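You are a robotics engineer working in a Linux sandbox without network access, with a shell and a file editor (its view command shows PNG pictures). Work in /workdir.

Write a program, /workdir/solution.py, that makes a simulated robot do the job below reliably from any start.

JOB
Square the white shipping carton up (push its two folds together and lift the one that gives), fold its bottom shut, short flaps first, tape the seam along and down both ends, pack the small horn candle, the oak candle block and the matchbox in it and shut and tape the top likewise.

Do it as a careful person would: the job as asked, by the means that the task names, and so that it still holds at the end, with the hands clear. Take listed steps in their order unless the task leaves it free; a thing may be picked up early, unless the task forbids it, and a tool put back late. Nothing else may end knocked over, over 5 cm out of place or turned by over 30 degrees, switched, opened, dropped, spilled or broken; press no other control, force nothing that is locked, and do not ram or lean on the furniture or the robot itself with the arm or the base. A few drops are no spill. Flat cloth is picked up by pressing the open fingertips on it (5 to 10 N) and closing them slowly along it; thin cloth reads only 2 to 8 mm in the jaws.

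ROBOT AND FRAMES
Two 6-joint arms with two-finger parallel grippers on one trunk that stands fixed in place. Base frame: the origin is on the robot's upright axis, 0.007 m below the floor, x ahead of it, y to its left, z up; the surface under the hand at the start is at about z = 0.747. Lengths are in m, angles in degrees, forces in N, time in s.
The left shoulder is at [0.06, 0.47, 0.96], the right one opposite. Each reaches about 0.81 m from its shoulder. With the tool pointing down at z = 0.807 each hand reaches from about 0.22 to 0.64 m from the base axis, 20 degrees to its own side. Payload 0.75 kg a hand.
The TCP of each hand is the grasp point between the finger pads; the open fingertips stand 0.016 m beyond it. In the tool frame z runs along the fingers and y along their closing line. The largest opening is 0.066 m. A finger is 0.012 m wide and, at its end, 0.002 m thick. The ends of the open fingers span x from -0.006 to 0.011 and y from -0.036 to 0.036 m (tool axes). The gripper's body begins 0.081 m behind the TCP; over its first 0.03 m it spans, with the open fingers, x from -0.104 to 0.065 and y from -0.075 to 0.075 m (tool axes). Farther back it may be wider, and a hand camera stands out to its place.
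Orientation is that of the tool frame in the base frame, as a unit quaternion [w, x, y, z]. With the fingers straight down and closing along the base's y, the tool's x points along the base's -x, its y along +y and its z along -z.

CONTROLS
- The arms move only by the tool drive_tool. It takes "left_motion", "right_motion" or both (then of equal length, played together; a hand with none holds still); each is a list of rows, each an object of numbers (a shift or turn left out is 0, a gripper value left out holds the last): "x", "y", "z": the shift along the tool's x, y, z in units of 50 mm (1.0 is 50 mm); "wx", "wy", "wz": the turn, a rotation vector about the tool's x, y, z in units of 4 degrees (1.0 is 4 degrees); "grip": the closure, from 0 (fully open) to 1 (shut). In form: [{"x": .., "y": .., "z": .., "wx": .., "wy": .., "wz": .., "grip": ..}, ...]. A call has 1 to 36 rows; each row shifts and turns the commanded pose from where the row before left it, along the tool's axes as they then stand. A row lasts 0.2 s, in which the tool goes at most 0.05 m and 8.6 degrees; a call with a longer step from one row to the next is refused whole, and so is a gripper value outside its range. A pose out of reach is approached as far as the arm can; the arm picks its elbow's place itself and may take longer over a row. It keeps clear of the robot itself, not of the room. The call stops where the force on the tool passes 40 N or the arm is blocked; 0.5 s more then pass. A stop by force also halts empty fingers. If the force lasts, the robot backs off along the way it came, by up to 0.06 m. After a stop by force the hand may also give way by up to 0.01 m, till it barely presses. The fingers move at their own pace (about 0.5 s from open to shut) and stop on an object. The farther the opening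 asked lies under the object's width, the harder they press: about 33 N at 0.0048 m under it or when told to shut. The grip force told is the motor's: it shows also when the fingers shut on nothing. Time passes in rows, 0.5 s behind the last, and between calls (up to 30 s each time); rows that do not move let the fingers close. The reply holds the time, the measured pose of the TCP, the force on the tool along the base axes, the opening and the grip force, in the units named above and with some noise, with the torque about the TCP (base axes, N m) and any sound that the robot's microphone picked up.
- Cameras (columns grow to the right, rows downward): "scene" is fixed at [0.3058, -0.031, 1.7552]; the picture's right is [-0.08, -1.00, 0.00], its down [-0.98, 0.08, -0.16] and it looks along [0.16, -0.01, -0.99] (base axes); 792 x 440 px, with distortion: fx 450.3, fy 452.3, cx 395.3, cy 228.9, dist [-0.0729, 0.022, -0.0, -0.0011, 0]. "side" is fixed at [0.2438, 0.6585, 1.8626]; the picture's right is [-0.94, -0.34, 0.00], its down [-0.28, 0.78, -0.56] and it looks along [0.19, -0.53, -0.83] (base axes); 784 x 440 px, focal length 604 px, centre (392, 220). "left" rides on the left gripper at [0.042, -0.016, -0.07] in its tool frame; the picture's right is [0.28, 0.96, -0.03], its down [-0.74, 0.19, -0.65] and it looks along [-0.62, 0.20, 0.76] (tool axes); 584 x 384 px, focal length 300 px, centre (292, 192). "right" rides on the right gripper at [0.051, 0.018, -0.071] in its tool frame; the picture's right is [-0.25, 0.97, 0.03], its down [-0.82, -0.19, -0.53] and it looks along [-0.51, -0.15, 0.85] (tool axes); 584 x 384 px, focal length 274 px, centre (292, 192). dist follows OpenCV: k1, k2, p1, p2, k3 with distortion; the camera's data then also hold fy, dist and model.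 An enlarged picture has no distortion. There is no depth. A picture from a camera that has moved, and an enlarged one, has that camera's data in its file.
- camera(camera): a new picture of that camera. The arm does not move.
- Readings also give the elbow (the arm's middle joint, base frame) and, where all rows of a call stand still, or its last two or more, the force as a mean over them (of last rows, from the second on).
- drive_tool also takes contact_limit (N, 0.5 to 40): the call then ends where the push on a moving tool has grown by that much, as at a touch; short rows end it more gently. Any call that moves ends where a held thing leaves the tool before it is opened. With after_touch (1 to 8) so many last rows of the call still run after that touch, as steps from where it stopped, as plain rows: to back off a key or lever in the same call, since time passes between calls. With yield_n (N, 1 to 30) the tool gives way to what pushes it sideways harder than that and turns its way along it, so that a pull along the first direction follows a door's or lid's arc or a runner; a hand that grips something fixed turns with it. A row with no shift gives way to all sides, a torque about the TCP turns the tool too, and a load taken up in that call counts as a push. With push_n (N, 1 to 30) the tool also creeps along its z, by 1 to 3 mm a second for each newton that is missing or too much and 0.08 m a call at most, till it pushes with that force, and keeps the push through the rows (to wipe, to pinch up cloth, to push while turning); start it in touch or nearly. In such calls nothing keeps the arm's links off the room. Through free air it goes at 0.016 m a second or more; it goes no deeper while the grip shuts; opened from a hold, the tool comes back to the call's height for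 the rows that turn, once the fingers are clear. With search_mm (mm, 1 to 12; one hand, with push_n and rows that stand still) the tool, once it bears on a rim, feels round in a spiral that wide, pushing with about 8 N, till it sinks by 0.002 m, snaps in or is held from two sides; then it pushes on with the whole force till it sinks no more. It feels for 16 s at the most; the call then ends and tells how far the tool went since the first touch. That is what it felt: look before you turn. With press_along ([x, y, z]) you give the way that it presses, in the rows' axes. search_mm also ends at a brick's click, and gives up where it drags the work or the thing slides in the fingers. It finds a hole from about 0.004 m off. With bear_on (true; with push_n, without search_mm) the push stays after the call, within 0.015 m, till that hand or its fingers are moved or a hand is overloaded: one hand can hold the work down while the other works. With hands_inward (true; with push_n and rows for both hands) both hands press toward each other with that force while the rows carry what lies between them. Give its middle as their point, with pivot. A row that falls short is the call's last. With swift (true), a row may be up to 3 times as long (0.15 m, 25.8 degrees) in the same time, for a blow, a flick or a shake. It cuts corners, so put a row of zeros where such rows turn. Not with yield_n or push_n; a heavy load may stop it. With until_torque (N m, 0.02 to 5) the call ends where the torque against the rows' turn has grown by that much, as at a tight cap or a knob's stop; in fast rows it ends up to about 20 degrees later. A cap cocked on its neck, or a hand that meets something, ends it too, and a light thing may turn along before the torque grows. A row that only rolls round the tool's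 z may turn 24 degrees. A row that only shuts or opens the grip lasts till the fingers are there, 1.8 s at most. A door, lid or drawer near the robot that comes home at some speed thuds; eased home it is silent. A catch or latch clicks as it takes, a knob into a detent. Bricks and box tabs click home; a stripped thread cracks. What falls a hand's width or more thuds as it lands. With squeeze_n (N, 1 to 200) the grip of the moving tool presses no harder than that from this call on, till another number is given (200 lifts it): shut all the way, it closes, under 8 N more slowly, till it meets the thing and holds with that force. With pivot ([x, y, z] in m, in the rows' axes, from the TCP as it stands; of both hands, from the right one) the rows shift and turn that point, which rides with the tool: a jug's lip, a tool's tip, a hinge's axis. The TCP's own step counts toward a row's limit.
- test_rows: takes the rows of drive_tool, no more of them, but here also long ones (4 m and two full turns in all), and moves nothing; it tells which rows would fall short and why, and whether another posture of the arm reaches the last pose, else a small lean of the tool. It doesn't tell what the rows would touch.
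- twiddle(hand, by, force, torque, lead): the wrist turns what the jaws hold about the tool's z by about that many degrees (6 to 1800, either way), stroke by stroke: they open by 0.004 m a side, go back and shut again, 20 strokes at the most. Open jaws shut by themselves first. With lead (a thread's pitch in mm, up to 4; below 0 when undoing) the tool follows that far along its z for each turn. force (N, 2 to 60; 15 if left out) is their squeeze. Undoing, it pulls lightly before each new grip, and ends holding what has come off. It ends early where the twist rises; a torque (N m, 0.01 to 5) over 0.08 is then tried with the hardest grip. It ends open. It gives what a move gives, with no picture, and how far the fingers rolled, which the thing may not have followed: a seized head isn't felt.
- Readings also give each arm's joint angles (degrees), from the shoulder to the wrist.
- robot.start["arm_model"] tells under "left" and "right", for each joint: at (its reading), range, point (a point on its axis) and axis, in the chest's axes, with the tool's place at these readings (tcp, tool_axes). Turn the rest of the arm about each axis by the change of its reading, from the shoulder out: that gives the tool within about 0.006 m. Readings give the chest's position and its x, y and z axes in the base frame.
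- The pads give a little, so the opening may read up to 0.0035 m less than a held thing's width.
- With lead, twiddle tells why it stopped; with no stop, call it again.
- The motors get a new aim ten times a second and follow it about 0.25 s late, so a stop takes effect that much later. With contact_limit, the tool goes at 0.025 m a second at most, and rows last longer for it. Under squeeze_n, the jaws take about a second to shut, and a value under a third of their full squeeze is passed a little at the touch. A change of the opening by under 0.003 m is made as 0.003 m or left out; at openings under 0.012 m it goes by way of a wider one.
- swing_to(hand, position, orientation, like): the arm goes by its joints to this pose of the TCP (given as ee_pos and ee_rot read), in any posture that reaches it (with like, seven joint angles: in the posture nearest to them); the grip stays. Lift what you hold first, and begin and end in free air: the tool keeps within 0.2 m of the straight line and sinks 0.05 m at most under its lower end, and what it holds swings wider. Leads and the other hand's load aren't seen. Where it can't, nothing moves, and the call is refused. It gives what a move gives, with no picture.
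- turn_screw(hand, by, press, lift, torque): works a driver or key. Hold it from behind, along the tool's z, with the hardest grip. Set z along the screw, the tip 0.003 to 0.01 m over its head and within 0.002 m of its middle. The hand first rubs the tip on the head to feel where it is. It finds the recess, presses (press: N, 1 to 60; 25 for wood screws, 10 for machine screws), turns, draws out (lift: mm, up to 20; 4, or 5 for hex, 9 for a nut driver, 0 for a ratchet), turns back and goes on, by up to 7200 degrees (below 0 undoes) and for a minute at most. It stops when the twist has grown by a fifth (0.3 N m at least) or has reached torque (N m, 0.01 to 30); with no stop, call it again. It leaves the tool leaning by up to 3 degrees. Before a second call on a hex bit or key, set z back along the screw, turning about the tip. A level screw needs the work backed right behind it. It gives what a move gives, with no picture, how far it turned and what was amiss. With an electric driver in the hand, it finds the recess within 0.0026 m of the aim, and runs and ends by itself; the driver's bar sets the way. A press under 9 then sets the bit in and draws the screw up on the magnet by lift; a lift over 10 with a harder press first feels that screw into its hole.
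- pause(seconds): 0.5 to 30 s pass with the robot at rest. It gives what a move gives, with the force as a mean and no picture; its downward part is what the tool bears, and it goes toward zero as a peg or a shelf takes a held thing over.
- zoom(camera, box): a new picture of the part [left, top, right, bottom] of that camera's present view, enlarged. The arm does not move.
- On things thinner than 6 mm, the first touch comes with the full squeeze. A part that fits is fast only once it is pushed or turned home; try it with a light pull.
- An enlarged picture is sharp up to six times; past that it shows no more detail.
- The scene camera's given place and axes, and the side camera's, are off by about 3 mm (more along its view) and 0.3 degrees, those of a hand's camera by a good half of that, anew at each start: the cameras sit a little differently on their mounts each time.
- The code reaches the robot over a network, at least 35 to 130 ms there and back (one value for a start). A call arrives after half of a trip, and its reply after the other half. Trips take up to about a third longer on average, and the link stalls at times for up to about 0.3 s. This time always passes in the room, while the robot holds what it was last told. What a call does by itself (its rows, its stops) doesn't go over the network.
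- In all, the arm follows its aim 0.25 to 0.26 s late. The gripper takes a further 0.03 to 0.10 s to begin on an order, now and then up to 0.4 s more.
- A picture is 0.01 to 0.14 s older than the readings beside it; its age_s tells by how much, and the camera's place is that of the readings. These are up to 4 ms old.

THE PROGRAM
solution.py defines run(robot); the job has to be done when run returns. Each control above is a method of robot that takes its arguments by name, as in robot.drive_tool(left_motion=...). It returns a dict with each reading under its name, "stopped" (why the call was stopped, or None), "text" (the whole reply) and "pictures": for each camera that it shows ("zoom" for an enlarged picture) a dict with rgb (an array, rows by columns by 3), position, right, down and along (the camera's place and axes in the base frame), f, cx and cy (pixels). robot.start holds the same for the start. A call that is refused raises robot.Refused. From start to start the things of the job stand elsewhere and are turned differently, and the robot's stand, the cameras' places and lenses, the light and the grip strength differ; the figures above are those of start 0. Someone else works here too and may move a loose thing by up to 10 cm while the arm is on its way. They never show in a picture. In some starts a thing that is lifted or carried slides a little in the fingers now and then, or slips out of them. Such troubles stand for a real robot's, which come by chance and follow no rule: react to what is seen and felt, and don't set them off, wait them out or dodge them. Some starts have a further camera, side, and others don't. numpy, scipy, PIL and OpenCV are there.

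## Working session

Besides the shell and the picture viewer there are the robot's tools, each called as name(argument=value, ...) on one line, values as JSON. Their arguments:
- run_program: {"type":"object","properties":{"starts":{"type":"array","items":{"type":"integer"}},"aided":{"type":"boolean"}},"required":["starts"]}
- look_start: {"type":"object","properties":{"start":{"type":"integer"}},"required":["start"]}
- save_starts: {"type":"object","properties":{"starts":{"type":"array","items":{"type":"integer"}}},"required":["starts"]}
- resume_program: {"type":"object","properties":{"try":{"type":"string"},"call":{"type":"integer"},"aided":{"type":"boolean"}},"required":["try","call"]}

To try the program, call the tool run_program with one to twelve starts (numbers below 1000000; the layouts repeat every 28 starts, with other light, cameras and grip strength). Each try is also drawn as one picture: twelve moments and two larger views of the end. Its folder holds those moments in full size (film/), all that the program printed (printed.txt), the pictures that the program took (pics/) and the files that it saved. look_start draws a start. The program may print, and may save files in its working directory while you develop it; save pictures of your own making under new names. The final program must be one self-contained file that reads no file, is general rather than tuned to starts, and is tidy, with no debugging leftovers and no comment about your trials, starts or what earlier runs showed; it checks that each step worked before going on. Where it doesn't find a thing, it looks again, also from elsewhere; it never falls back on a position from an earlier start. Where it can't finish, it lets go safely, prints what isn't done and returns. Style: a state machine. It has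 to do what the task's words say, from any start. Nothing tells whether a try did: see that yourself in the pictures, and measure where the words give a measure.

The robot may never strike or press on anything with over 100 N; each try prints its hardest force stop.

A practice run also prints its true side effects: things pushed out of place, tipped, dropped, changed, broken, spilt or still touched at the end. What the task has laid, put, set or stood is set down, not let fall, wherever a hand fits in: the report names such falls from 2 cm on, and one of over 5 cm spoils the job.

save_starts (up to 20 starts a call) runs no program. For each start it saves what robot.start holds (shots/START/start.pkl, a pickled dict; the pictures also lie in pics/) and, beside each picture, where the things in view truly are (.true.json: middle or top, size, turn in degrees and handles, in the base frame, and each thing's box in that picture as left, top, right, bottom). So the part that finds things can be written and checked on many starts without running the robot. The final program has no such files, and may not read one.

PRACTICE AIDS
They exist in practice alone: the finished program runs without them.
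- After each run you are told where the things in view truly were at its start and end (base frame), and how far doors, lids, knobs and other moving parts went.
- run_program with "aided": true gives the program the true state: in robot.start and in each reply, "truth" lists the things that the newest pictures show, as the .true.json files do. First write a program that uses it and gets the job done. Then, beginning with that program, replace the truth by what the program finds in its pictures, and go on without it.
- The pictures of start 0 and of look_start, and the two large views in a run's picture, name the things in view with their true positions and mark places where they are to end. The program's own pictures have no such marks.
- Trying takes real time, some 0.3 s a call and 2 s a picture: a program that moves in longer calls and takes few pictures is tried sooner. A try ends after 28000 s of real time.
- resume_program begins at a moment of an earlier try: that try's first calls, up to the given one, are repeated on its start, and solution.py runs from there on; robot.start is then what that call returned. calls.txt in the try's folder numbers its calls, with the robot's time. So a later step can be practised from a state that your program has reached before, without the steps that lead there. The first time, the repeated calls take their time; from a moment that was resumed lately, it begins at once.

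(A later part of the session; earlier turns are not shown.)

```bash
cd /workdir && cat src/60_job.py
```

```text
# ---------------------------------------------------------------- the job

# Where the carton is worked on (x, y and yaws, the best first): with its ends, or its sides, toward the hands.
UPRIGHT = [(x, y, yaw) for yaw in (-85, -70, -55) for y in (-0.085, -0.1) for x in (0.375, 0.39, 0.405)]
CROSSWISE = [(x, y, -90) for y in (-0.045, -0.03, -0.06) for x in (0.385, 0.37, 0.4, 0.415)]
ASLANT = [(x, y, -40) for x in (0.405, 0.415, 0.425) for y in (-0.085, -0.07, -0.1)]
OPENING_OPTIONS = [(0, -0.015, 0.015)]   # how far from the middle of the folds
STANDING_OPTIONS = [(25, 30, 35, 40), (0, 12, -12, -24)]   # how steeply and how far askew the hand comes
# Where each thing goes in the carton (to the right, away from the robot), and how the hand rolls to get there.
BERTHS = {Horn: (-0.008, -0.04, -20), Block: (-0.015, 0.036, 20), Matchbox: (0.06, 0.038, 20)}
ATTEMPTS = {'clear': 14, 'align': 8, 'open_up': 8, 'flare': 7, 'recover': 9}   # at one stage of the job; 4 for the other states


class Job(Hands):
    """The states. Each does one step, looks whether it worked, and gives the next state."""

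    def __init__(self, robot):
        super().__init__(robot)
        self.packed, self.taped, self.cleared = [], [], False
        self.attempts = Counter()

    def attempt(self, state):
        """Under this name the attempts at a state are counted."""
        return state.__name__, len(self.taped), len(self.packed)

    def judge(self):
        """The state that the carton, as it was last seen, calls for."""
        carton = self.carton
        if len(self.things) + len(self.packed) <= len(GOODS):
            return self.take_stock
        if not self.cleared:
            return self.clear
        if abs(carton.R[2, 2]) < 0.9:
            return self.align if carton.corner < 15 or self.standing_merit(carton) < -3 else self.stand_up
        if carton.upper in self.taped:
            return self.turn_over if carton.upper == BOTTOM else self.finish
        if not self.taped and abs(carton.corner - 90) > 6:
            return self.square
        if self.taped and len(self.packed) < len(GOODS):
            return self.flare
        if self.upper_folds(LONG).min() > 40:
            return self.tape
        return self.fold_long if self.upper_folds(SHORT).min() > 80 else self.fold_short

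    def recover(self):
        """After a mishap, frees the hands and looks how things stand."""
        self.failures[self.option] += 1
        self.option = None
        self.let_go()
        if self.ground:
            self.see_carton()
        for kind in list(self.lost):
            self.find(kind, self.lost[kind])
            del self.lost[kind]
        return self.judge()

    # -- making room

    def take_stock(self):
        for arm in self.arms:
            self.anchor(arm)
        self.look_round()
        for kind in (Gun,) + GOODS[::-1]:
            self.find(kind)
        self.ground.add(self.things.values())
        return self.clear

    def clear(self):
        """Moves the goods that lie in the way, or awkwardly, to a plain place in front of the left arm."""
        for kind in GOODS:
            thing = self.things[kind]
            handy = self.choose(lambda *o: self.grasp_run(self.left, thing, *o), (kind.turns, GRASP_LEANS[:1]), kind)[0]
            if handy < 2 or (thing.balls[:, 1] - thing.balls[:, 3]).min() < 0.16 or box_gap(thing.balls, self.carton.boxes) < 0.07:
                self.park(kind)
                return self.clear
        self.cleared = True
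        return self.align

    def park(self, kind):
        """One move toward that: the left hand takes it there, the right hands it over, or it is drawn nearer."""
        thing = self.things[kind]
        askews = sorted({0, *kind.play, *-vec(*kind.play)}, key=abs)
        turns = [turned + half + askew for askew in askews for half in (0, 180) for turned in kind.turns]
        options = turns, (25, 10, 40, 54), (0, 8, -8, 14, -14)

        def takers(pose):
            return (arm for arm in self.arms
                    if self.choose(lambda *option: self.grasp_run(arm, pose, *option), options, kind)[0] > 0)

        for arm in takers(thing):
            self.pick(arm, kind, *options)
            return self.put(arm, self.parking_place(arm, kind))
        for other in GOODS[:GOODS.index(kind)]:
            if other in self.things and norm(self.things[other].centre - thing.centre) < 0.2:
                return self.park(other)

        def build(arm, *stance):
            centre, _, half = self.things[kind].box
            return self.dragging_run(arm, centre + Z * half[2] + np.linspace(ZERO, step, 3), turned, thing.width - 0.012, *stance)

        for turned, length, toward in itertools.product((0, 30, -30), (0.07, 0.1, 0.13), range(75, 300, 15)):
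            step = heading(toward) * length
            poses = [thing.nudged(vec(*step, turned, 0) * t) for t in (0.3, 0.7, 1)]
            swept = np.vstack([pose.balls for pose in poses])
            if (min(ball_gap(swept, self.clutter(kind)), box_gap(swept, self.carton.boxes)) > 0
                    and self.choose(build, [self.arms] + DRAGGING_OPTIONS, kind)[0] > -3
                    and all(any(takers(pose)) for pose in poses[1:])):
                self.drag(build, self.arms, *DRAGGING_OPTIONS, kind=kind)
                return self.find(kind, poses[2].centre)
        raise Trouble('the %s is out of reach' % kind.name)

    def parking_place(self, arm, kind):
        if arm is self.left:
            region, best, leans = self.ground.plain & (PLAN[..., 0] > 0.4) & (PLAN[..., 1] > 0.25), vec(0.47, 0.55, 0), [25]
        else:
            region, best, leans = self.ground.room > 0.05, vec(0.42, 0, 0), [25, 40]
        spots = PLAN[::7, ::7][region[::7, ::7]]
        apart = cdist(spots, level(self.clutter(kind)[:, :3])).min(axis=1)
        spots = spots[np.argsort(np.linalg.norm(spots - best, axis=1) - 10 * np.minimum(apart, 0.11))]
        for spot, yaw in itertools.product(spots[:150], (0, 25, -25, 50, -50, 180, 155, 205, 90, 65, 115, 270, 245, 295)):
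            thing = kind(spot + Z * (self.table + 0.002), turn(Z, yaw), arm.grip.size)
            if self.merit(self.laying_run(arm, thing), kind) > 3 and self.choose(
                    lambda *option: self.grasp_run(self.left, thing, *option), (kind.turns, leans), kind)[0] > 4:
                return thing
        raise Trouble('there is no free place for the %s' % kind.name)

    def align(self):
        """Slides the flat carton to where both hands can open it and stand it up."""
        def handy(flat):
            opening = self.choose(lambda *option: self.opening_runs(flat, *option), OPENING_OPTIONS)[0]
            return opening > 1 and self.standing_merit(flat.opened(22).resting(self.table)) > 1

        def cost(flat):
            return (np.hypot(norm(level(flat.centre - vec(0.47, -0.12, 0))), 0.003 * wrap(bearing(flat.R[:, 0]) + 90))
                    + 4 * max(0, 0.06 - box_gap(self.clutter(), flat.boxes)))

        flats = sorted((Carton.lying(vec(x, y, self.table + FLAT_HEIGHT), yaw, FLAT_CORNER) for x in (0.445, 0.465)
                        for y in np.arange(-0.18, 0, 0.015) for yaw in (-100, -90, -80)), key=cost)
        goal = next(filter(handy, flats), flats[0])
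        there = np.abs(level(goal.corners() - self.carton.corners())[:2]).max() < 0.012
        if handy(self.carton) or there and self.attempts[self.attempt(self.align)] > 1:
            return self.open_up if self.carton.corner < 15 else self.stand_up

        def build(share, across, *stance):
            u, fold = unit(level(self.carton.R[:, 0])), level(self.carton.corners()[0])
            middle = fold + u * (LENGTH + WIDTH) / 2 + Z * (self.table + 0.01)
            turned, step = wrap(bearing(goal.R[:, 0]) - bearing(u)), level(goal.centre - middle)

            def track(offset):
                return [middle + step * t + turn(Z, turned * t) @ offset for t in np.linspace(0, share, 5)]

            corner = min((u * 0.15 * i + cross(Z, u) * across * k for i in (1, -1) for k in (1, -1)),
                         key=lambda offset: norm(track(offset)[2] - self.left.shoulder))
            return {arm: self.dragging_run(arm, track(-corner * arm.sign), 0, 0.016, *stance)[arm] for arm in self.arms}

        self.drag(build, (1, 0.6, 0.3), (0.03, 0.1), *DRAGGING_OPTIONS)
        self.see_carton(goal, self.carton)
        return self.judge()

    def spot(self, carton, places):
        """The carton at the first of these places where it has room."""
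        def room(placed_carton):
            feet = np.array([flap.hinge + flap.crease * k for flap in map(placed_carton.flap, LONG) for k in (-0.03, 0.03)])
            return min(0.015, self.ground.margin(feet).min(), box_gap(self.clutter(), placed_carton.boxes) - 0.01)

        return max((carton.stood(*place) for place in places), key=room)

    # -- squaring up

    def opening_runs(self, flat, aside):
        """The left hand stops the lower fold, the right pushes the other against it and lifts it."""
        u = unit(level(flat.R[:, 0]))
        stop = level(flat.corners()[0]) + Z * self.table + cross(Z, u) * aside
        lean = (24, 27, 31, 35)[self.attempts[self.attempt(self.open_up)] % 4]
        sole = norm(HEEL - TOE)
        hinge = stop + u * LENGTH + Z * sole * sin(10)

        def left(out=0.0, up=0.0, push=0, down=0):
            return placed(stop - u * out + Z * (up + sole * sin(lean)), leaning(u, lean), 0.05, u * push - Z * down, TOE)

        def right(angle, out=0.0, up=0.0, push=0, down=0):
            fold = hinge + u * (WIDTH * cos(angle) + 0.0015) + Z * max(0, WIDTH * sin(angle) - 0.005)
            return placed(fold + u * out + Z * up, leaning(-u, np.clip(angle + 1, 10, 25)), 0.05, -u * push - Z * down, TOE)

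        start = flat.corner
        pairs = [(left(0.012, 0.08), right(0, 0.012, 0.08)), (left(0.01, 0.012), right(0, 0.01, 0.012)),
                 (left(0.01, down=7), right(0, 0.01, down=7))]
        for angle, push in ((0, 0), (0, 6), (3.5, 12), (5, 16), (6.5, 17), (9.5, 16), (14, 13), (20, 11), (35, 9), (50, 5),
                            (70, 3), (55, 0), (40, 0), (28, 0), (18, 0)):
            push = min(push, 100 / max(start, 1))
            pairs.append((left(push=push, down=4), right(max(angle, start), push=push)))
        pairs += [(left(0.012), right(18, 0.012)), (left(0.012, 0.09), right(18, 0.012, 0.08))]
        return dict(zip(self.arms, map(list, zip(*pairs))))

    def open_up(self):
        entry = self.approach(lambda *option: self.opening_runs(self.carton, *option), *OPENING_OPTIONS)
        self.hover(entry)
        runs = self.feel(part(entry, 2))
        self.move(part(runs, 0, 3), 0.015)
        self.move(part(runs, 3, 8), 0.006)
        self.move(part(runs, 8, 10), 0.03)
        if norm(self.left.point(TOE) - self.right.point(TOE)) < LENGTH + WIDTH - 0.004:
            self.move(part(runs, 10, 12), 0.06)
            self.wait(20)
            self.move(part(runs, 12), 0.06)
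        else:
            self.move({arm: [way._replace(force=ZERO) for way in run[8::-1]] + entry[arm][1::-1]
                       for arm, run in runs.items()}, 0.05)
        self.see_carton(self.carton.opened(26), self.carton.opened(14), self.carton)
        return self.judge()

    def standing_merit(self, carton):
        return self.choose(lambda *option: self.standing_run(carton, *option), STANDING_OPTIONS)[0]

    def standing_run(self, carton, slope, skew):
        """The right hand takes the upper long bottom flap between its jaws, tips the carton up and lets it hang."""
        away = -unit(level(carton.R[:, 2]))
        u = cross(away, Z)
        far_edge = level(carton.centre + away * (HALF_WALL + FLAP)) + Z * self.table

        def hold(pose, bend, steep, opening):
            flap = pose.flap(2, BOTTOM)
            R = frame(-flap.along(-steep), x=pose.R[:, 0]) @ turn(Y, -skew)
            return placed(flap.point(0.04, -bend) + flap.crease * ((pose.centre - flap.hinge) @ flap.crease), R, opening, at=PAD)

        bend = -carton.flap(2, BOTTOM).angle
        gap = slope - bend
        run = [hold(carton.moved(turn(u, -gap * t), far_edge), bend + gap * t, slope - gap * t,
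                    min(OPEN, 0.016 + 0.075 * abs(sin(gap * (1 - 2 * t))))) for t in np.linspace(0, 0.5, 4)]
        ahead = backed(run[0], 0, -away * 0.05)
        goal = self.standing_place(carton)
        lifted, over = backed(run[-1], 0, Z * 0.06 + away * 0.02), hold(goal, 0, 0, 0)
        return {self.right: [backed(ahead, 0, Z * 0.05), ahead] + run
                + [backed(blend(lifted, over, t), 0, Z * min(0.035, t / 10)) for t in np.linspace(0, 1, 6)]
                + [backed(hold(goal, 10, 10, 0), 0, -Y * 0.04)]}

    def standing_place(self, carton):
        return self.spot(Carton(ZERO, frame(Z, x=-Y), carton.corner, carton.folds).resting(self.table), UPRIGHT)

    def stand_up(self):
        arm = self.right
        runs = self.approach(lambda *option: self.standing_run(self.carton, *option), *STANDING_OPTIONS)
        self.descend(part(runs, 0, 6), 0.05)
        self.pinch(arm)
        self.move(part(runs, 6, -1), 0.08)
        self.carton = hanging = self.standing_place(self.carton).moved(np.eye(3), ZERO, Z * 0.035)
        arm.busy, flap = True, hanging.flap(2)
        guesses = [hanging.moved(turn(flap.crease, bend), flap.hinge).folded([2], -bend).opened(hanging.corner + wider)
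                   for bend in (3, 13) for wider in (-4, 8)]
        views = self.look_at(hanging.centre, 0.36, 30)
        seen = best_fit(fit_carton(views, guess, 0.02, aloft=True) for guess in guesses).shape
        goal = self.standing_place(seen)
        Q = goal.R @ seen.R.T

        def plumb(nearer):
            down = arm.way._replace(p=goal.centre - Y * nearer + Q @ (arm.way.p - seen.centre), R=Q @ arm.way.R)
            return {arm: [backed(down, 0, Z * 0.02), down]}

        nearer, = self.choose(plumb, [np.arange(0, 0.08, 0.015)])[1]
        self.move(plumb(nearer), 0.03)
        arm.busy = False
        self.leave(0.03, arm)
        self.see_carton(goal.moved(np.eye(3), ZERO, -Y * nearer))
        return self.judge()

    def pinch(self, *arms):
        self.jaws(0, *arms, squeeze_n=200)
        if not all(0.001 < arm.width < 0.007 for arm in arms):
            raise Trouble('the flap is not in the jaws')

    def square(self):
        """Each hand pinches a short flap, and both swing the walls well past square and back."""
        goal = self.spot(self.carton.opened(90), CROSSWISE)

        def build(lean):
            start = np.r_[self.carton.centre[:2], bearing(self.carton.R[:, 0]), self.carton.corner, 0, lean]
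            aloft = vec(0.31, -0.09, -90, 158, 0.05, 0)
            end = np.r_[goal.centre[:2], bearing(goal.R[:, 0]), 90, 0, 0]

            def ways(pose, higher=0.0, steeper=0, opening=0.0):
                x, y, yaw, corner, up, tilt = pose
                carton = self.carton.stood(x, y, yaw).opened(corner)
< truncated lines 285-322 >
...an):
            flap = self.carton.facing(-(X + Y) * side, LONG)
            R = frame(-flap.along(np.clip(flap.angle, -25, 25)), x=flap.crease * end) @ turn(Y, -lean)
            way = placed(flap.point(0.052), R, 0.03 + 0.0006 * max(0, flap.angle - 25), at=PAD)
            turned, step = wrap(bearing(goal.R[:, 0]) - bearing(self.carton.R[:, 0])), level(goal.centre - self.carton.centre)
            return {arm: [backed(way, 0.08), backed(way, 0.05), way]
                    + [swung(way._replace(opening=0), self.carton.centre, Z, turned * t, step * t + Z * 0.004 * (t < 1))
                       for t in np.linspace(0, 1, 7)]}

        runs = self.approach(build, self.arms[::-1], (1, -1), (1, -1), (0, 12, -12, 24))
        self.descend(part(runs, 0, 3))
        self.pinch(*runs)
        self.move(part(runs, 3))
        self.leave(0.03, *runs)
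        self.see_carton(goal)

    # -- flaps

    def upper_folds(self, walls):
        return self.carton.folds[self.carton.upper, list(walls)]

    def fold_short(self):
        """Pushes both short flaps far in and holds them there, so that they spring back to level."""
        self.bring(CROSSWISE)

        def run(arm):
            flap = self.carton.facing(-Y * arm.sign, SHORT)
            away = flap.crease * np.sign(flap.crease[0])

            def way(angle, push=0, up=0.0):
                lean, radius = np.interp(angle, (-20, 60, 90), (50, 22, 8)), np.interp(angle, (30, 90), (0.055, 0.035))
                R = frame(-Z * cos(lean) - flap.out * sin(lean) + away * sin(np.interp(angle, (60, 90), (0, 8))), x=-away)
                normal = flap.normal(angle)
                return placed(flap.point(radius, angle) + normal * 0.004 + Z * up, R, 0, -normal * push)

            return ([way(min(flap.angle, 70) - 18, up=0.04), way(min(flap.angle, 85) - 15), way(flap.angle)]
                    + [way(angle, np.interp(angle, (30, 90), (4, 7))) for angle in np.linspace(flap.angle + 10, 145, 8)]
                    + [way(120), way(100), way(70), way(70, up=0.09)])

        runs = self.approach(lambda: {arm: run(arm) for arm in self.arms})
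        self.descend(part(runs, 0, -4), 0.05)
        self.wait(20)
        self.move(part(runs, -4), 0.07)
        self.see_carton(self.carton.folded(SHORT, 88))
        return self.judge()

    def folding_run(self, arm, aside):
        flap = self.carton.facing(-Y * arm.sign, LONG)
        toward = turn(Z, aside) @ -flap.out

        def way(angle, push=0, back=0.0, up=0.0):
            normal = flap.normal(angle)
            point = flap.point(0.06, angle) - self.carton.lengthwise(X) * 0.02 + normal * 0.003 - toward * back + Z * up
            return placed(point, leaning(toward, np.interp(angle, (-20, 10), (70, 60))), 0, -normal * push, HEEL)

        return ([way(flap.angle, 0, 0.04, 0.05), way(flap.angle, 0, 0.02, 0.005), way(flap.angle)]
                + [way(angle, 5) for angle in np.linspace(flap.angle + 5, 90, 8)] + [way(90, 10)]
                + [way(70), way(50), way(35), way(35, 0, 0.03, 0.03)])

    def fold_long(self):
        """Folds both long flaps shut and holds them, so that they spring back only part of the way."""
        self.bring(ASLANT)
        runs = self.approach(lambda *asides: {arm: self.folding_run(arm, aside) for arm, aside in zip(self.arms, asides)},
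                             (28, 38), (-20, 20))
        self.descend(part(runs, 0, -4), 0.04)
        self.wait(15)
        self.move(part(runs, -4), 0.07)
        self.see_carton(self.carton.folded(LONG, 53))
        return self.judge()

    def flare(self):
        """Bends the top flaps outward, to make room for the hand."""
        for walls, station in ((LONG, None), (SHORT, CROSSWISE)):
            if self.upper_folds(walls).max() < -12:
                continue
            if station:
                self.bring(station)

            def run(arm, nearer, lean):
                flap = self.carton.facing(-Y * arm.sign, walls)
                away = flap.crease * np.sign(flap.crease[0])

                def way(angle, tilt, opening=0.0, radius=0.052):
                    return placed(flap.point(radius, angle) - away * nearer, turn(flap.crease, tilt) @ leaning(away, lean),
                                  opening, at=PAD)

                first = way(flap.angle, -12, 0.05, 0.07)
                return ([backed(first, 0.065), backed(first, 0.035), first, way(min(flap.angle, 5), -12, 0.05)]
                        + [way(angle, angle) for angle in (-12, -30, -45, -35, -22)])

            runs = self.approach(lambda *option: {arm: run(arm, *option) for arm in self.arms},
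                                 (0, 0.03, 0.06) if walls is LONG else (0, 0.025), (0, 12, 24))
            self.descend(part(runs, 0, 4))
            self.pinch(*self.arms)
            self.move(part(runs, 4, -2))
            self.wait(4)
            self.move(part(runs, -2))
            self.leave(0.025, *self.arms)
            self.see_carton(self.carton.folded(walls, -21))
            return self.flare
        self.bring(CROSSWISE)
        return self.pack

    def turning_runs(self, pitch, dip, x, yaw):
        """The right hand sways the carton aside on its flaps, and the left pinches the long one that juts out.

        It rolls the carton over, sets its far end down and lets it swivel in the jaws till it stands.
        """
        carton = self.carton
        u = carton.lengthwise(X)
        a = cross(Z, u)
        edge = level(carton.facing(a, LONG, TOP).point(0.055)) - u * 0.088 - a * 0.009 + Z * (self.table + 0.018)
        R = leaning(u, 90 - pitch)
        press = placed(carton.lid + a * 0.05, leaning(a, 20), 0.06, -Z * 18, HEEL)
        swayed = press._replace(p=press.p - a * 0.028 - Z * 0.004, force=press.force - a * 3)
        run = [placed(edge - u * back + Z * up, R, 0.02, u * push)
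               for back, up, push in ((0.05, 0.07, 0), (0.04, 0.012, 0), (0.036, 0, 0), (0.036, 0, 0), (0, 0, 2))]
        middle = R.T @ (level(carton.centre) + Z * (self.table + 0.09) - edge) + TIP
        run.append(placed(edge + Z * 0.05, R, 0))
        place = vec(x, -0.04, 0)
        for t in np.linspace(0.125, 1, 8):
            R = leaning(heading(bearing(u) * (1 - t) + yaw * t), 90 - pitch * (1 - t)) @ turn(Z, -180 * t)
            run.append(placed(level(carton.centre) * (1 - t) + place * t + Z * (self.table + 0.17 + 0.08 * t * (1 - t)), R, 0, at=middle))
        u, a = heading(yaw), heading(yaw + 90)
        foot = place + Z * self.table - a * 0.077 + u * 0.114
        run += [placed(foot + turn(a, pitch * (1 - t)) @ (Z * 0.163 - u * 0.202), leaning(u, 90 - dip * t) @ turn(Z, 180), 0)
                for t in np.linspace(0, 1, 5)]
        return {self.right: [backed(press, 0, Z * 0.06), backed(press, 0, Z * 0.015), press, swayed, swayed], self.left: run}

    def turn_over(self):
        left, right = self.arms
        runs = self.approach(self.turning_runs, (30, 36, 42, 47), (28, 20), (0.42, 0.44), (-20, -12))
        self.descend(part(runs, 0, 5), 0.03)
        self.pinch(left)
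        self.move({right: [right.shifted(), backed(right.way, 0.06, Z * 0.03)], left: left.shifted()})
        self.retire(right)
        self.move({left: runs[left][5]}, 0.06)
        self.move({left: runs[left][6:-5]}, spin=25)
        self.move({left: runs[left][-5:]}, 0.05)
        self.pinch(left)
        u, carton = unit(level(left.way.R[:, 2])), self.carton
        centre = left.point() + u * 0.088 + cross(Z, u) * 0.077
        goal = carton.moved(turn(carton.R[:, 0], 180), carton.centre).stood(*centre[:2], bearing(u))
        self.carton, left.busy = goal, True

        def steadying(farther, end, lean):
            way = placed(goal.facing(-Y, LONG).point(0.05, 0) + u * farther, leaning(u * end, lean * -end), 0.05, at=PAD)
            return {right: [backed(way, 0.09), backed(way, 0.05), way], left: [left.way] * 3}

        runs = {right: self.easiest(steadying, (0.06, 0.03), (1, -1), (0, -12, 12, -24))[right]}
        self.reach(runs)
        self.descend(runs)
        self.jaws(0, right, squeeze_n=200)
        self.jaws(0.014, left)
        self.move({left: [left.shifted(Z * 0.025 - u * 0.03), left.shifted(Z * 0.08 - u * 0.04)]}, 0.06)
        left.busy = False
        self.leave(0.03, right)
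        self.see_carton(goal)
        return self.judge()

    # -- packing

    def packing_run(self, kind):
        grip = self.left.grip
        along, across, roll = BERTHS[kind]
        u = self.carton.lengthwise(-Y)
        lean = np.degrees(np.arccos(-grip.R[2, 2]))
        floor = level(self.carton.centre) + Z * (self.table + 0.008)
        berth = placed(floor + u * along + cross(Z, u) * across + Z * abs(sin(roll)) * grip.width / 2,
                       turn(u, roll) @ leaning(u, lean), at=grip.centre)
        aside = -u * (along + 0.03)
        steps = Z * 0.19 + aside, Z * 0.08 + aside * 0.2, Z * 0.035, ZERO, turn(u, roll) @ Z * 0.04 - u * 0.006, Z * 0.19 + aside
        return {self.left: [backed(berth, 0, step) for step in steps]}

    def pack(self):
        arm = self.left
        for kind in GOODS:
            if kind in self.packed:
                continue
            self.pick(arm, kind, kind.turns, GRASP_LEANS)
            self.see_carton()
            runs = self.packing_run(kind)
            self.reach(runs)
            self.descend(part(runs, 0, 4), 0.05)
            self.check_grip(arm)
            self.release(arm)
            self.packed.append(kind)
            del self.things[kind]
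            self.move(part(runs, 4), 0.08)
            return self.pack
        self.see_carton()
        return self.fold_short

    # -- taping

    def rolling(self, x, z, tilt, force=ZERO):
        """The way point with the roller so many mm beyond and above the lid's middle, and the gun so tilted."""
        u, grip = self.carton.lengthwise(X), self.right.grip
        gun = frame(cross(u, Z), x=-Z * cos(tilt) - u * sin(tilt))
        return placed(self.carton.lid + (u * x + Z * z) / 1000, gun @ grip.R.T, 0, force, grip.at(Gun.roller + Z * 29))

    def stroke(self, via, start, end):
        """The roller comes by way of `via`, is pressed on, rolls from start to end and is lifted."""
        side = 0 if start[1] > 0 else np.sign(start[0])
        force = -6.8 * side * self.carton.lengthwise(X) if side else -14 * Z
        off = vec(13 * side, 0 if side else 12, 0)
        return [self.rolling(*via), self.rolling(*start + off), self.rolling(*start), self.rolling(*start, force),
                self.rolling(*end, force), self.rolling(*end + off)]

    def outward_run(self, steep, tilt):
        """Up the far wall and along the far part of the seam. Tilted so, the gun does not pry the jaws open."""
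        depth = 46 if self.taped else 55
        return {self.right: self.stroke((150, 60, steep - 12), (126, -depth, steep), (126, -8, steep))
                + self.stroke((132, 24, steep - 10), (103, 12, tilt + 4), (35, 12, tilt))}

    def homeward_run(self, steep, tilt, depth):
        """Along the rest of the seam, down the near wall, and off over the blade."""
        return {self.right: self.stroke((50, 32, tilt), (55, 12, tilt), (-106, 12, tilt))
                + self.stroke((-132, 24, steep + 20), (-126, -8, steep), (-126, -depth, steep))
                + [self.rolling(-165, 0, -50), self.rolling(-160, 70, -45), self.rolling(-120, 110, -45)]}

    def pressing_run(self, along, across, opening, aside, lean):
        """The left hand holds the lid down."""
        u = self.carton.lengthwise(X)
        way = placed(self.carton.lid + u * along + cross(Z, u) * across, leaning(heading(bearing(u) - aside), lean), opening, at=HEEL)
        return {self.left: [backed(way, 0, Z * 0.08), backed(way, 0, Z * 0.035),
                            backed(way, 0, Z * 0.015)._replace(force=-Z * 12), way._replace(force=-Z * 20)]}

    def lay(self, run):
        """Rolls two strokes, each again and harder till the tape is heard to come off the roll."""
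        arm = self.right
        for stroke in (run[:6], run[6:12]):
            self.move({arm: stroke[:2]}, 0.08)
            self.settle(arm)
            for harder in 0.85 + 0.15 * self.attempts[self.attempt(self.tape)] + vec(0, 0.25, 0.5):
                self.move({arm: [way._replace(force=way.force * harder) for way in stroke[1:]]}, 0.04)
                if 'rip' in self.heard:
                    break

    def tape(self):
        """Lays one strip over the carton from the far wall to the near one."""
        left, right = self.arms
        self.pick(right, Gun, (0, 5, -5, 10, -10), [Gun.lean])
        outward = self.choose(self.outward_run, [(48, 44, 40, 35, 28), (0, -6, 6, 12)])[1]
        self.reach({right: [self.rolling(70, 100, 25)] + self.outward_run(*outward)[right]})
        self.see_gun(right)
        self.descend(self.approach(self.pressing_run, [-0.04], [0], [OPEN], (12, 22, 0, 30), (42, 34, 50)), 0.04)
        left.busy = True
        ajar, self.carton = self.carton, self.carton.folded(range(4), 90)
        self.lay(self.outward_run(*outward)[right])

        self.move({left: [left.shifted(), left.shifted(Z * 0.025), left.shifted(Z * 0.04 - self.carton.lengthwise(X) * 0.03)]}, 0.05)
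        runs = self.easiest(self.pressing_run, [-0.02], [0.056], [0.03], (90, 78, 66, 55), (55, 65))
        self.reach(runs)
        self.move(runs, 0.06)
        run = self.easiest(self.homeward_run, (-74, -70, -66, -62, -56), (-14, -20, -26, -32), (58, 48))[right]
        self.wring(right, run)
        self.lay(run)
        self.move({right: run[12:]}, 0.08)

        self.move({left: [left.shifted(), backed(left.way, 0.05, Z * 0.04)]})
        left.busy = False
        self.put_back(right)
        if self.see_tape():
            self.taped.append(self.carton.upper)
        else:
            self.see_carton(self.carton, ajar)
        return self.judge()

    def finish(self):
        for arm in self.arms:
            self.retire(arm)
        print('The carton is packed, shut and taped.')

    def give_up(self):
        with suppress(Trouble):
            self.let_go()
        for arm in self.arms:
            with suppress(Trouble):
                self.retire(arm)
        steps = ([('shutting and taping the bottom', BOTTOM in self.taped)]
                 + [('packing the ' + kind.name, kind in self.packed) for kind in GOODS]
                 + [('shutting and taping the top', TOP in self.taped)])
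        print('Not done:', ', '.join(step for step, done in steps if not done) or 'taking the hands clear')


def run(robot):
    job = Job(robot)
    state = job.take_stock
    while state:
        job.attempts[job.attempt(state)] += 1
        if job.attempts[job.attempt(state)] > ATTEMPTS.get(state.__name__, 4):
            state = job.give_up
        try:
            state = state()
        except (Trouble, robot.Refused) as trouble:
            print('%s: %s' % (state.__name__, trouble))
            state = job.recover if state != job.give_up else None
```

```bash
cd /workdir && cat src/55_hands.py src/50_watch.py
```

```text
# ---------------------------------------------------------------- handling

PAD = vec(0.004, 0, 0)             # where the fingers pinch a flap
HEEL = vec(0.011, 0, 0.016)        # the corner of a leaning fingertip that touches down
TOE = vec(-0.003, 0, 0.016)        # and the one that leads
GRASP_LEANS = 25, 15, 35
DRAGGING_OPTIONS = [(30, 20, 38, 45), (0, 20, -20, 40)]   # the hand's lean, and its turn from the line to its shoulder


class Hands(Watch):
    """Chooses among ways of doing a thing, and takes and puts down loose things."""

    def __init__(self, robot):
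        super().__init__(robot)
        self.option, self.failures = None, Counter()   # the options in use, and how often each has failed
        self.homes = {}                                # where things are put back, by their kinds

    def merit(self, runs, but=None):
        """How many degrees of the joints, or millimetres of room, runs of way points have to spare."""
        plans = {arm: arm.plan(run) for arm, run in runs.items()}
        worst = min(easy for easy, _ in plans.values())
        if worst < -20:
            return worst
        balls = [[arm.balls(q, way.opening) for q, way in zip(plans[arm][1], run)] for arm, run in runs.items()]
        gaps = [ball_gap(a, b) - 0.005 for a, b in zip(*balls)] if len(balls) == 2 else []
        swept = np.vstack([b[7:] for path in balls for b in path])
        ideal = [arm.ideal_hand(q) for arm in runs for q in plans[arm][1]]
        gaps += [box_gap(np.vstack([swept] + ideal), [PLATFORM]) - 0.003, ball_gap(swept, self.clutter(but))]
        if but:
            gaps.append(box_gap(swept, self.carton.boxes))
        return min(worst, 1000 * min(gaps))

    def choose(self, build, options, but=None):
        """The merit of the first options with which build() gives easy runs, or else of the best, and the options."""
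        tried = []
        for option in itertools.product(*options):
            tried.append((min(self.merit(build(*option), but), 5) - 4 * self.failures[option], option))
            if tried[-1][0] > 4:
                break
        return max(tried, key=lambda t: t[0])

    def easiest(self, build, *options):
        return build(*self.choose(build, options)[1])

    def approach(self, build, *options, kind=None):
        """Brings the hands to where the runs of build() begin and looks again from there; gives the runs."""
        for patience in (2, 1, 0, 0):
            merit, option = self.choose(build, options, kind)
            if merit < -25:
                raise Trouble('the work is out of reach')
            self.option, runs = option, build(*option)
            self.reach(runs)

            def in_place(index):
                if not kind:
                    self.glance(*runs)
                elif not self.see_thing(kind, *runs) and patience:
                    self.find(kind, self.things[kind].centre)
                return self.arrived(build(*option), index)

            if in_place(0):
                if not kind:
                    return build(*option)
                self.hover(build(*option))
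                if in_place(1):
                    return {arm: run[1:2] + run[1:] for arm, run in build(*option).items()}
        raise Trouble('the work does not stay in its place')

    def arrived(self, runs, index):
        return all(norm(run[index].p - arm.way.p) < 0.02 and angle_between(run[index].R, arm.way.R) < 12
                   for arm, run in runs.items())

    def hover(self, runs):
        """Goes exactly to the second way points of the runs."""
        self.move(part(runs, 0, 2))
        self.settle(*runs)

    def descend(self, runs, speed=0.06):
        self.hover(runs)
        self.move(part(runs, 2), speed)

    def feel(self, runs):
        """Presses on as the first way points say; gives the runs, shifted to where the hands met the surface."""
        self.move(part(runs, 0, 1), 0.03)
        felt = {}
        for arm, run in runs.items():
            p, R, _, force, at = run[0]
            off = unit(force) * np.clip(unit(force) @ (arm.point(at) - p - R @ at), -0.015, 0.015)
            felt[arm] = [way._replace(p=way.p + off) for way in run]
        return felt

    def grasp_run(self, arm, thing, *option):
        way = thing.grasp(*option)
        return {arm: [backed(way, 0.09), backed(way, 0.04), way, backed(way, 0, Z * 0.085)]}

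    def pick(self, arm, kind, *options):
        runs = self.approach(lambda *option: self.grasp_run(arm, self.things[kind], *option), *options, kind=kind)
        self.descend(part(runs, 0, 3))
        self.jaws(0, arm, squeeze_n=kind.squeeze)
        thing = self.things[kind]
        if kind not in self.homes or norm(self.homes[kind].box.centre - thing.box.centre) > 0.03:
            self.homes[kind] = thing
        askew = wrap(bearing(arm.way.R[:, 1]) - bearing(thing.R[:, 1]) - kind.turns[0], 90)
        arm.grip, arm.busy = thing.nudged(vec(0, 0, 0, askew, 0)).gripped(*arm.way[:2]), True
        self.check_grip(arm)
        self.move({arm: arm.shifted(Z * 0.085)}, 0.06)
        self.check_grip(arm)

    def holds(self, arm):
        return arm.grip is not None and abs(arm.width - arm.grip.width) < 0.011

    def check_grip(self, arm):
        if not self.holds(arm):
            raise Trouble('the %s is not in the jaws' % arm.grip.name)

    def release(self, arm):
        arm.grip, arm.busy = None, False
        self.jaws(min(OPEN, arm.width + 0.016), arm, squeeze_n=200)

    def laying_run(self, arm, thing):
        way = placed(thing.centre, thing.R @ arm.grip.R.T, at=arm.grip.centre)
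        return {arm: [backed(way, 0, Z * 0.085), way]}

    def put(self, arm, thing):
        """Lays what the arm holds down in the pose of `thing`."""
        runs = self.laying_run(arm, thing)
        self.reach(runs)
        self.check_grip(arm)
        self.move(runs, 0.06)
        self.things[type(thing)] = thing
        self.release(arm)
        self.move({arm: [backed(arm.way, 0.03), backed(arm.way, 0.03, Z * 0.06)]})

    def put_back(self, arm):
        home = self.homes[type(arm.grip)]
        poses = [home.nudged(vec(0, 0, 0, turned, 0)) for turned in (0, 5, -5, 10, -10)]
        self.put(arm, *self.choose(lambda pose: self.laying_run(arm, pose), [poses], type(home))[1])

    def dragging_run(self, arm, track, turned, opening, lean, aside):
        """The fingertips press on a thing and slide it over the table, along a track of points."""
        toward = bearing(track[0] - arm.shoulder) + aside * arm.sign
        slid = [placed(point, leaning(heading(toward + by), lean), opening, -Z * 6, HEEL)
                for point, by in zip(track, np.linspace(0, turned, len(track)))]
        return {arm: [backed(slid[0], 0, Z * 0.085), backed(slid[0], 0, Z * 0.025), *slid,
                      backed(slid[-1], 0), backed(slid[-1], 0, Z * 0.085)]}

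    def drag(self, build, *options, kind=None):
        runs = self.approach(build, *options, kind=kind)
        self.move(part(runs, 0, 2), 0.06)
        self.move(self.feel(part(runs, 2)), 0.035)

    def withdraw(self, arm):
        """Takes a hand a little way off the work, along its fingers if it can."""
        def run(back, up, lean):
            way = backed(arm.way, back, Z * up)
            return {arm: [swung(way, way.p, cross(way.p - arm.shoulder, Z), lean)]}

        if self.slack(arm, arm.q).min() < -0.005:
            self.move(self.easiest(run, (0,) if arm.grip else (0.045, 0.02, 0), (0.05,) if arm.grip else (0.025, 0.05), (0, 8, 16)), 0.06)

    def let_go(self):
        """Sets down what the hands hold and takes them off the work."""
        for arm in self.arms:
            self.anchor(arm)
        pinching = [arm for arm in self.arms if arm.grip is None and arm.squeeze > 8 and 0.001 < arm.width < 0.007]
        if pinching:
            with suppress(Trouble):
                self.move({arm: arm.shifted(-Z * 0.09) for arm in pinching}, 0.025, contact_limit=7)
        for arm in sorted(self.arms, key=self.holds, reverse=True):
            if not self.holds(arm):
                if arm.grip:
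                    self.lost[type(arm.grip)] = level(arm.point()) + Z * self.table
                with suppress(Trouble):
                    self.release(arm)
            with suppress(Trouble):
                self.withdraw(arm)
        for arm in self.arms:
            if self.holds(arm):
                self.put_back(arm)


# ---------------------------------------------------------------- looking

class Watch(Body):
    """Takes pictures and keeps track of where things are."""

    def __init__(self, robot):
        super().__init__(robot)
        self.stands = {name: Stand() for name in robot.start['pictures'] if name in ('scene', 'side')}
        carriers = dict(self.stands, left=self.left, right=self.right)
        self.survey = [View(picture, carriers[name], self.arms) for name, picture in robot.start['pictures'].items()]
        self.mounts = {view.carrier: view.mount for view in self.survey}
        self.ground, self.sighting = None, []
        self.things, self.lost = {}, {}   # by their kinds: where things lie, and where they left a hand

    def hand_views(self, *arms):
        self.wait(0.5)
        return [View(self.take(self.robot.camera(camera=arm.name))['pictures'][arm.name], arm, self.arms)
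                for arm in arms]

    def room_views(self, target=None, radius=0.2):
        """Pictures from the fixed cameras, enlarged round the target if there is one."""
        views = []
        for name, stand in self.stands.items():
            if target is None:
                views.append(View(self.take(self.robot.camera(camera=name))['pictures'][name], stand, self.arms))
                continue
            whole = next(view for view in self.survey if view.carrier is stand)
            size = vec(*whole.rgb.shape[1::-1])
            half = size * min(0.5, radius * whole.focal[1] / norm(target - whole.place()) / size[1])
            middle = whole.project(target)
            if np.all(np.abs(middle - size / 2) < size / 2):
                middle = np.clip(middle, half, size - half)
                reply = self.take(self.robot.zoom(camera=name, box=np.r_[middle - half, middle + half].astype(int).tolist()))
                views.append(View(reply['pictures']['zoom'], stand, self.arms))
        return views

    def viewpoints(self, arm, target, distance, lean, spare=0.0):
        """The free postures from which the arm's camera sees the target past its fingers, the best first."""
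        position, axes = self.mounts[arm]
        gaze = unit(axes[:, 2] - 0.22 * axes[:, 1])
        options = itertools.product((0, 0.08, 0.16, 0.24), (0, -17, 17, 32), range(-165, 180, 15))
        for farther, steeper, aside in sorted(options, key=lambda o: o[0] / 0.08 + abs(o[1]) / 25 + abs(o[2]) / 150):
            R = leaning(heading(bearing(target - arm.shoulder) + aside), lean + steeper)
            easy, path = arm.plan([Way(target - R @ (position + gaze * (distance + farther)), R)])
            if easy > 0 and path[0][4] > 0 and self.slack(arm, path[0]).min() > spare:
                yield path[0]

    def tour(self, arm, target, count, distance=0.28):
        """So many pictures of the target, from poses as different as they can be."""
        postures = np.array(list(itertools.islice(self.viewpoints(arm, target, distance, 0, 0.025), count ** 2 * 2)))
        if not len(postures):
            return []
        weights = vec(2, 2, 2, 1.5, 1.5, 0.7)
        chosen = [int(np.argmin(np.linalg.norm(postures - np.median(postures, axis=0), axis=1)))]
        while len(chosen) < min(count, len(postures)):
            chosen.append(int(cdist(postures * weights, postures[chosen] * weights).min(axis=1).argmax()))
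        views = []
        while chosen:
            nearest = min(chosen, key=lambda i: np.abs(postures[i] - arm.q).max())
            chosen.remove(nearest)
            self.travel(arm, postures[nearest], OPEN)
            views += self.hand_views(arm)
        return views

    def look_at(self, target, distance, lean):
        """Pictures of the target from the fixed cameras and from each free hand."""
        arms = []
        for arm in sorted(self.arms, key=lambda arm: norm(arm.way.p - target)):
            posture = None if arm.busy else next(self.viewpoints(arm, target, distance, lean), None)
            if posture is not None:
                self.travel(arm, posture, OPEN)
                arms.append(arm)
        return self.hand_views(*arms) + self.room_views(target)

    def look_round(self):
        """Finds the flat carton, and by it the table's height and the errors of arms and cameras."""
        middle = find_flat(self.survey, self.table)[0].centre
        self.survey += self.tour(self.left, vec(0.48, 0.6, self.table), 2, 0.36)
        self.survey += self.tour(self.right, middle, 6)
        self.survey += self.tour(self.right, middle - Y * 0.28, 2, 0.33)
        self.survey += self.room_views()
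        self.survey += self.tour(self.left, middle + Y * 0.3 + X * 0.03, 3)
        self.survey += self.tour(self.left, middle + Y * 0.08, 5)
        flats = find_flat(self.survey, self.table)
        found = calibrate(self.survey, max(flats, key=lambda flat: calibrate(self.survey, flat).support))
        if found.support < 0.4:
            raise Trouble('the flat carton is not to be seen')
        self.carton, self.table = found.shape, found.shape.centre[2] - FLAT_HEIGHT
        self.ground = Ground(self.survey, self.table, self.carton)
        for arm in self.arms:
            arm.way = Way(*arm.true_pose(arm.q))

    def clutter(self, but=None):
        """Balls that fill the loose things on the table."""
        return np.vstack([vec(9, 9, 9, 0), self.ground.heaps]
                         + [thing.balls for kind, thing in self.things.items() if kind is not but])

    def past_carton(self, views):
        """The views, told that the carton hides what lies behind it."""
        for view in views:
            view.screens = self.carton.boxes
        return views

    def seek(self, views, kind, region):
        """Searches a region of the plan, beside the carton and the other things."""
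        points = PLAN[region] + Z * (self.table + 0.006)
        region[region] = ((box_distance(points, self.carton.boxes) > 0.006)
                          & (cdist(points[:, :2], self.clutter(kind)[:, :2]).min(axis=1) > 0.03))
        return search(views, kind, self.table, region)

    def find(self, kind, near=None):
        """Finds a thing anywhere on the table, or near where it was, from more and more sides."""
        if near is None:
            views, region = list(self.survey), self.ground.room > (-0.04 if kind is Gun else 0.005)
        else:
            views = self.past_carton(self.look_at(near, 0.3, 0))
            region = np.linalg.norm(PLAN - level(near), axis=2) < 0.17
        for count in (2, 3, 0):
            found = self.seek(views, kind, region)
            if found.support > kind.sure * (1 if count else 0.75):
                self.things[kind] = found.shape
                return
            target = found.shape.centre if near is None else near
            views += self.past_carton(self.tour(self.left if target[1] > 0 else self.right, target, count, 0.25))
        raise Trouble('the %s is not to be seen' % kind.name)

    def see_thing(self, kind, arm):
        """Tells from close by whether a thing still lies about where it was."""
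        thing = self.things[kind]
        views = self.hand_views(arm) + self.past_carton(self.room_views(thing.box.centre, 0.16))
        found = best_fit(fit_thing(views, thing.nudged([*thing.R @ step, 0, 0]), 0.004)
                         for step in (ZERO, X * 0.012, -X * 0.012, Y * 0.008, -Y * 0.008))
        seen = found.support > 0.5 and found.count >= 8
        if seen:
            self.things[kind] = found.shape
        return seen

    def see_gun(self, arm):
        """Finds how the gun sits in the jaws."""
        gun = arm.grip.carried(*arm.pose())
        views = self.look_at(gun.at(Gun.roller * 0.7), 0.25, 50)

        def slid(x):
            return Gun(gun.centre + gun.R @ x[:3], gun.R @ exp_rot(np.radians(x[3:])))

        found = best_fit(fit(views, lambda x: slid(x + (ahead, 0, 0, 0, droop, 0)), [0.004, 0.001, 0.004, 1, 4, 0.7], 0.006)
                         for ahead, droop in ((0, 1), (0, 7), (0.009, 1), (-0.009, 1)))
        if found.support > 0.38:
            arm.grip = found.shape.gripped(*arm.pose())

    def see_carton(self, *guesses):
        """Looks at the carton, if need be again from farther off, and takes the guess that turns out right."""
        guesses = [guess.resting(self.table) for guess in guesses or [self.carton]]
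        self.carton = guesses[0]
        for distance, lean, enough in ((0.36, 15, 0.45), (0.45, 0, 0.33)):
            self.sighting = self.look_at(self.carton.centre + Z * 0.015, distance, lean)
            found = self.recognise(self.sighting, guesses)
            if found.support > 0.33:
                self.carton = found.shape
            if found.support > enough:
                return
        raise Trouble('the carton is not to be seen')

    def see_tape(self):
        """Tells whether tape runs along the seam of the shut carton and down both its ends."""
        self.see_carton()
        u, lid, arm = self.carton.lengthwise(X), self.carton.lid, self.right
        tabs = [lid + u * end * (LENGTH / 2 + BOARD) - Z * 0.025 for end in (1, -1)]
        views = list(self.sighting)
        for q in self.viewpoints(arm, tabs[0], 0.22, 0):
            p, R = arm.true_pose(q)
            if unit(p + R @ self.mounts[arm][0] - tabs[0]) @ u > 0.42:
                self.travel(arm, q, OPEN)
                views += self.hand_views(arm)
                break
        return max(tape_gaps(views, middle, along, cross(Z, u)) * weight for middle, along, weight in (
            (lid, u * 0.098, 4), (tabs[0], -Z * 0.013, 1), (tabs[1], Z * 0.013, 1))) < 0.25

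    def recognise(self, views, guesses):
        """The fit of one of these guesses, or else of the carton in another place, shape or attitude."""
        elsewhere = (itertools.islice(carton_places(views, shape.resting(self.table), self.table), 5)
                     for shape in guesses + guesses[0].tumbled())
        found = []
        for shapes in itertools.chain([guesses], elsewhere):
            best = best_fit(fit_carton(views, shape, 0.02) for shape in shapes)
            found.append(refold(views, best) if best.support > 0.25 else best)
            if found[-1].support > 0.47:
                break
        return best_fit(found)

    def glance(self, *arms):
        """Makes sure from where the hands are that the carton still stands where it was."""
        views = self.hand_views(*arms) + self.room_views(self.carton.centre)
        found = fit_carton(views, self.carton, 0.008, 0.3)
        if found.support > 0.35 and np.abs(found.shape.corners() - self.carton.corners()).max() < 0.007:
            self.carton = fit_carton(views + self.sighting, found.shape, 0.002, 0.3).shape
        else:
            self.see_carton()
```

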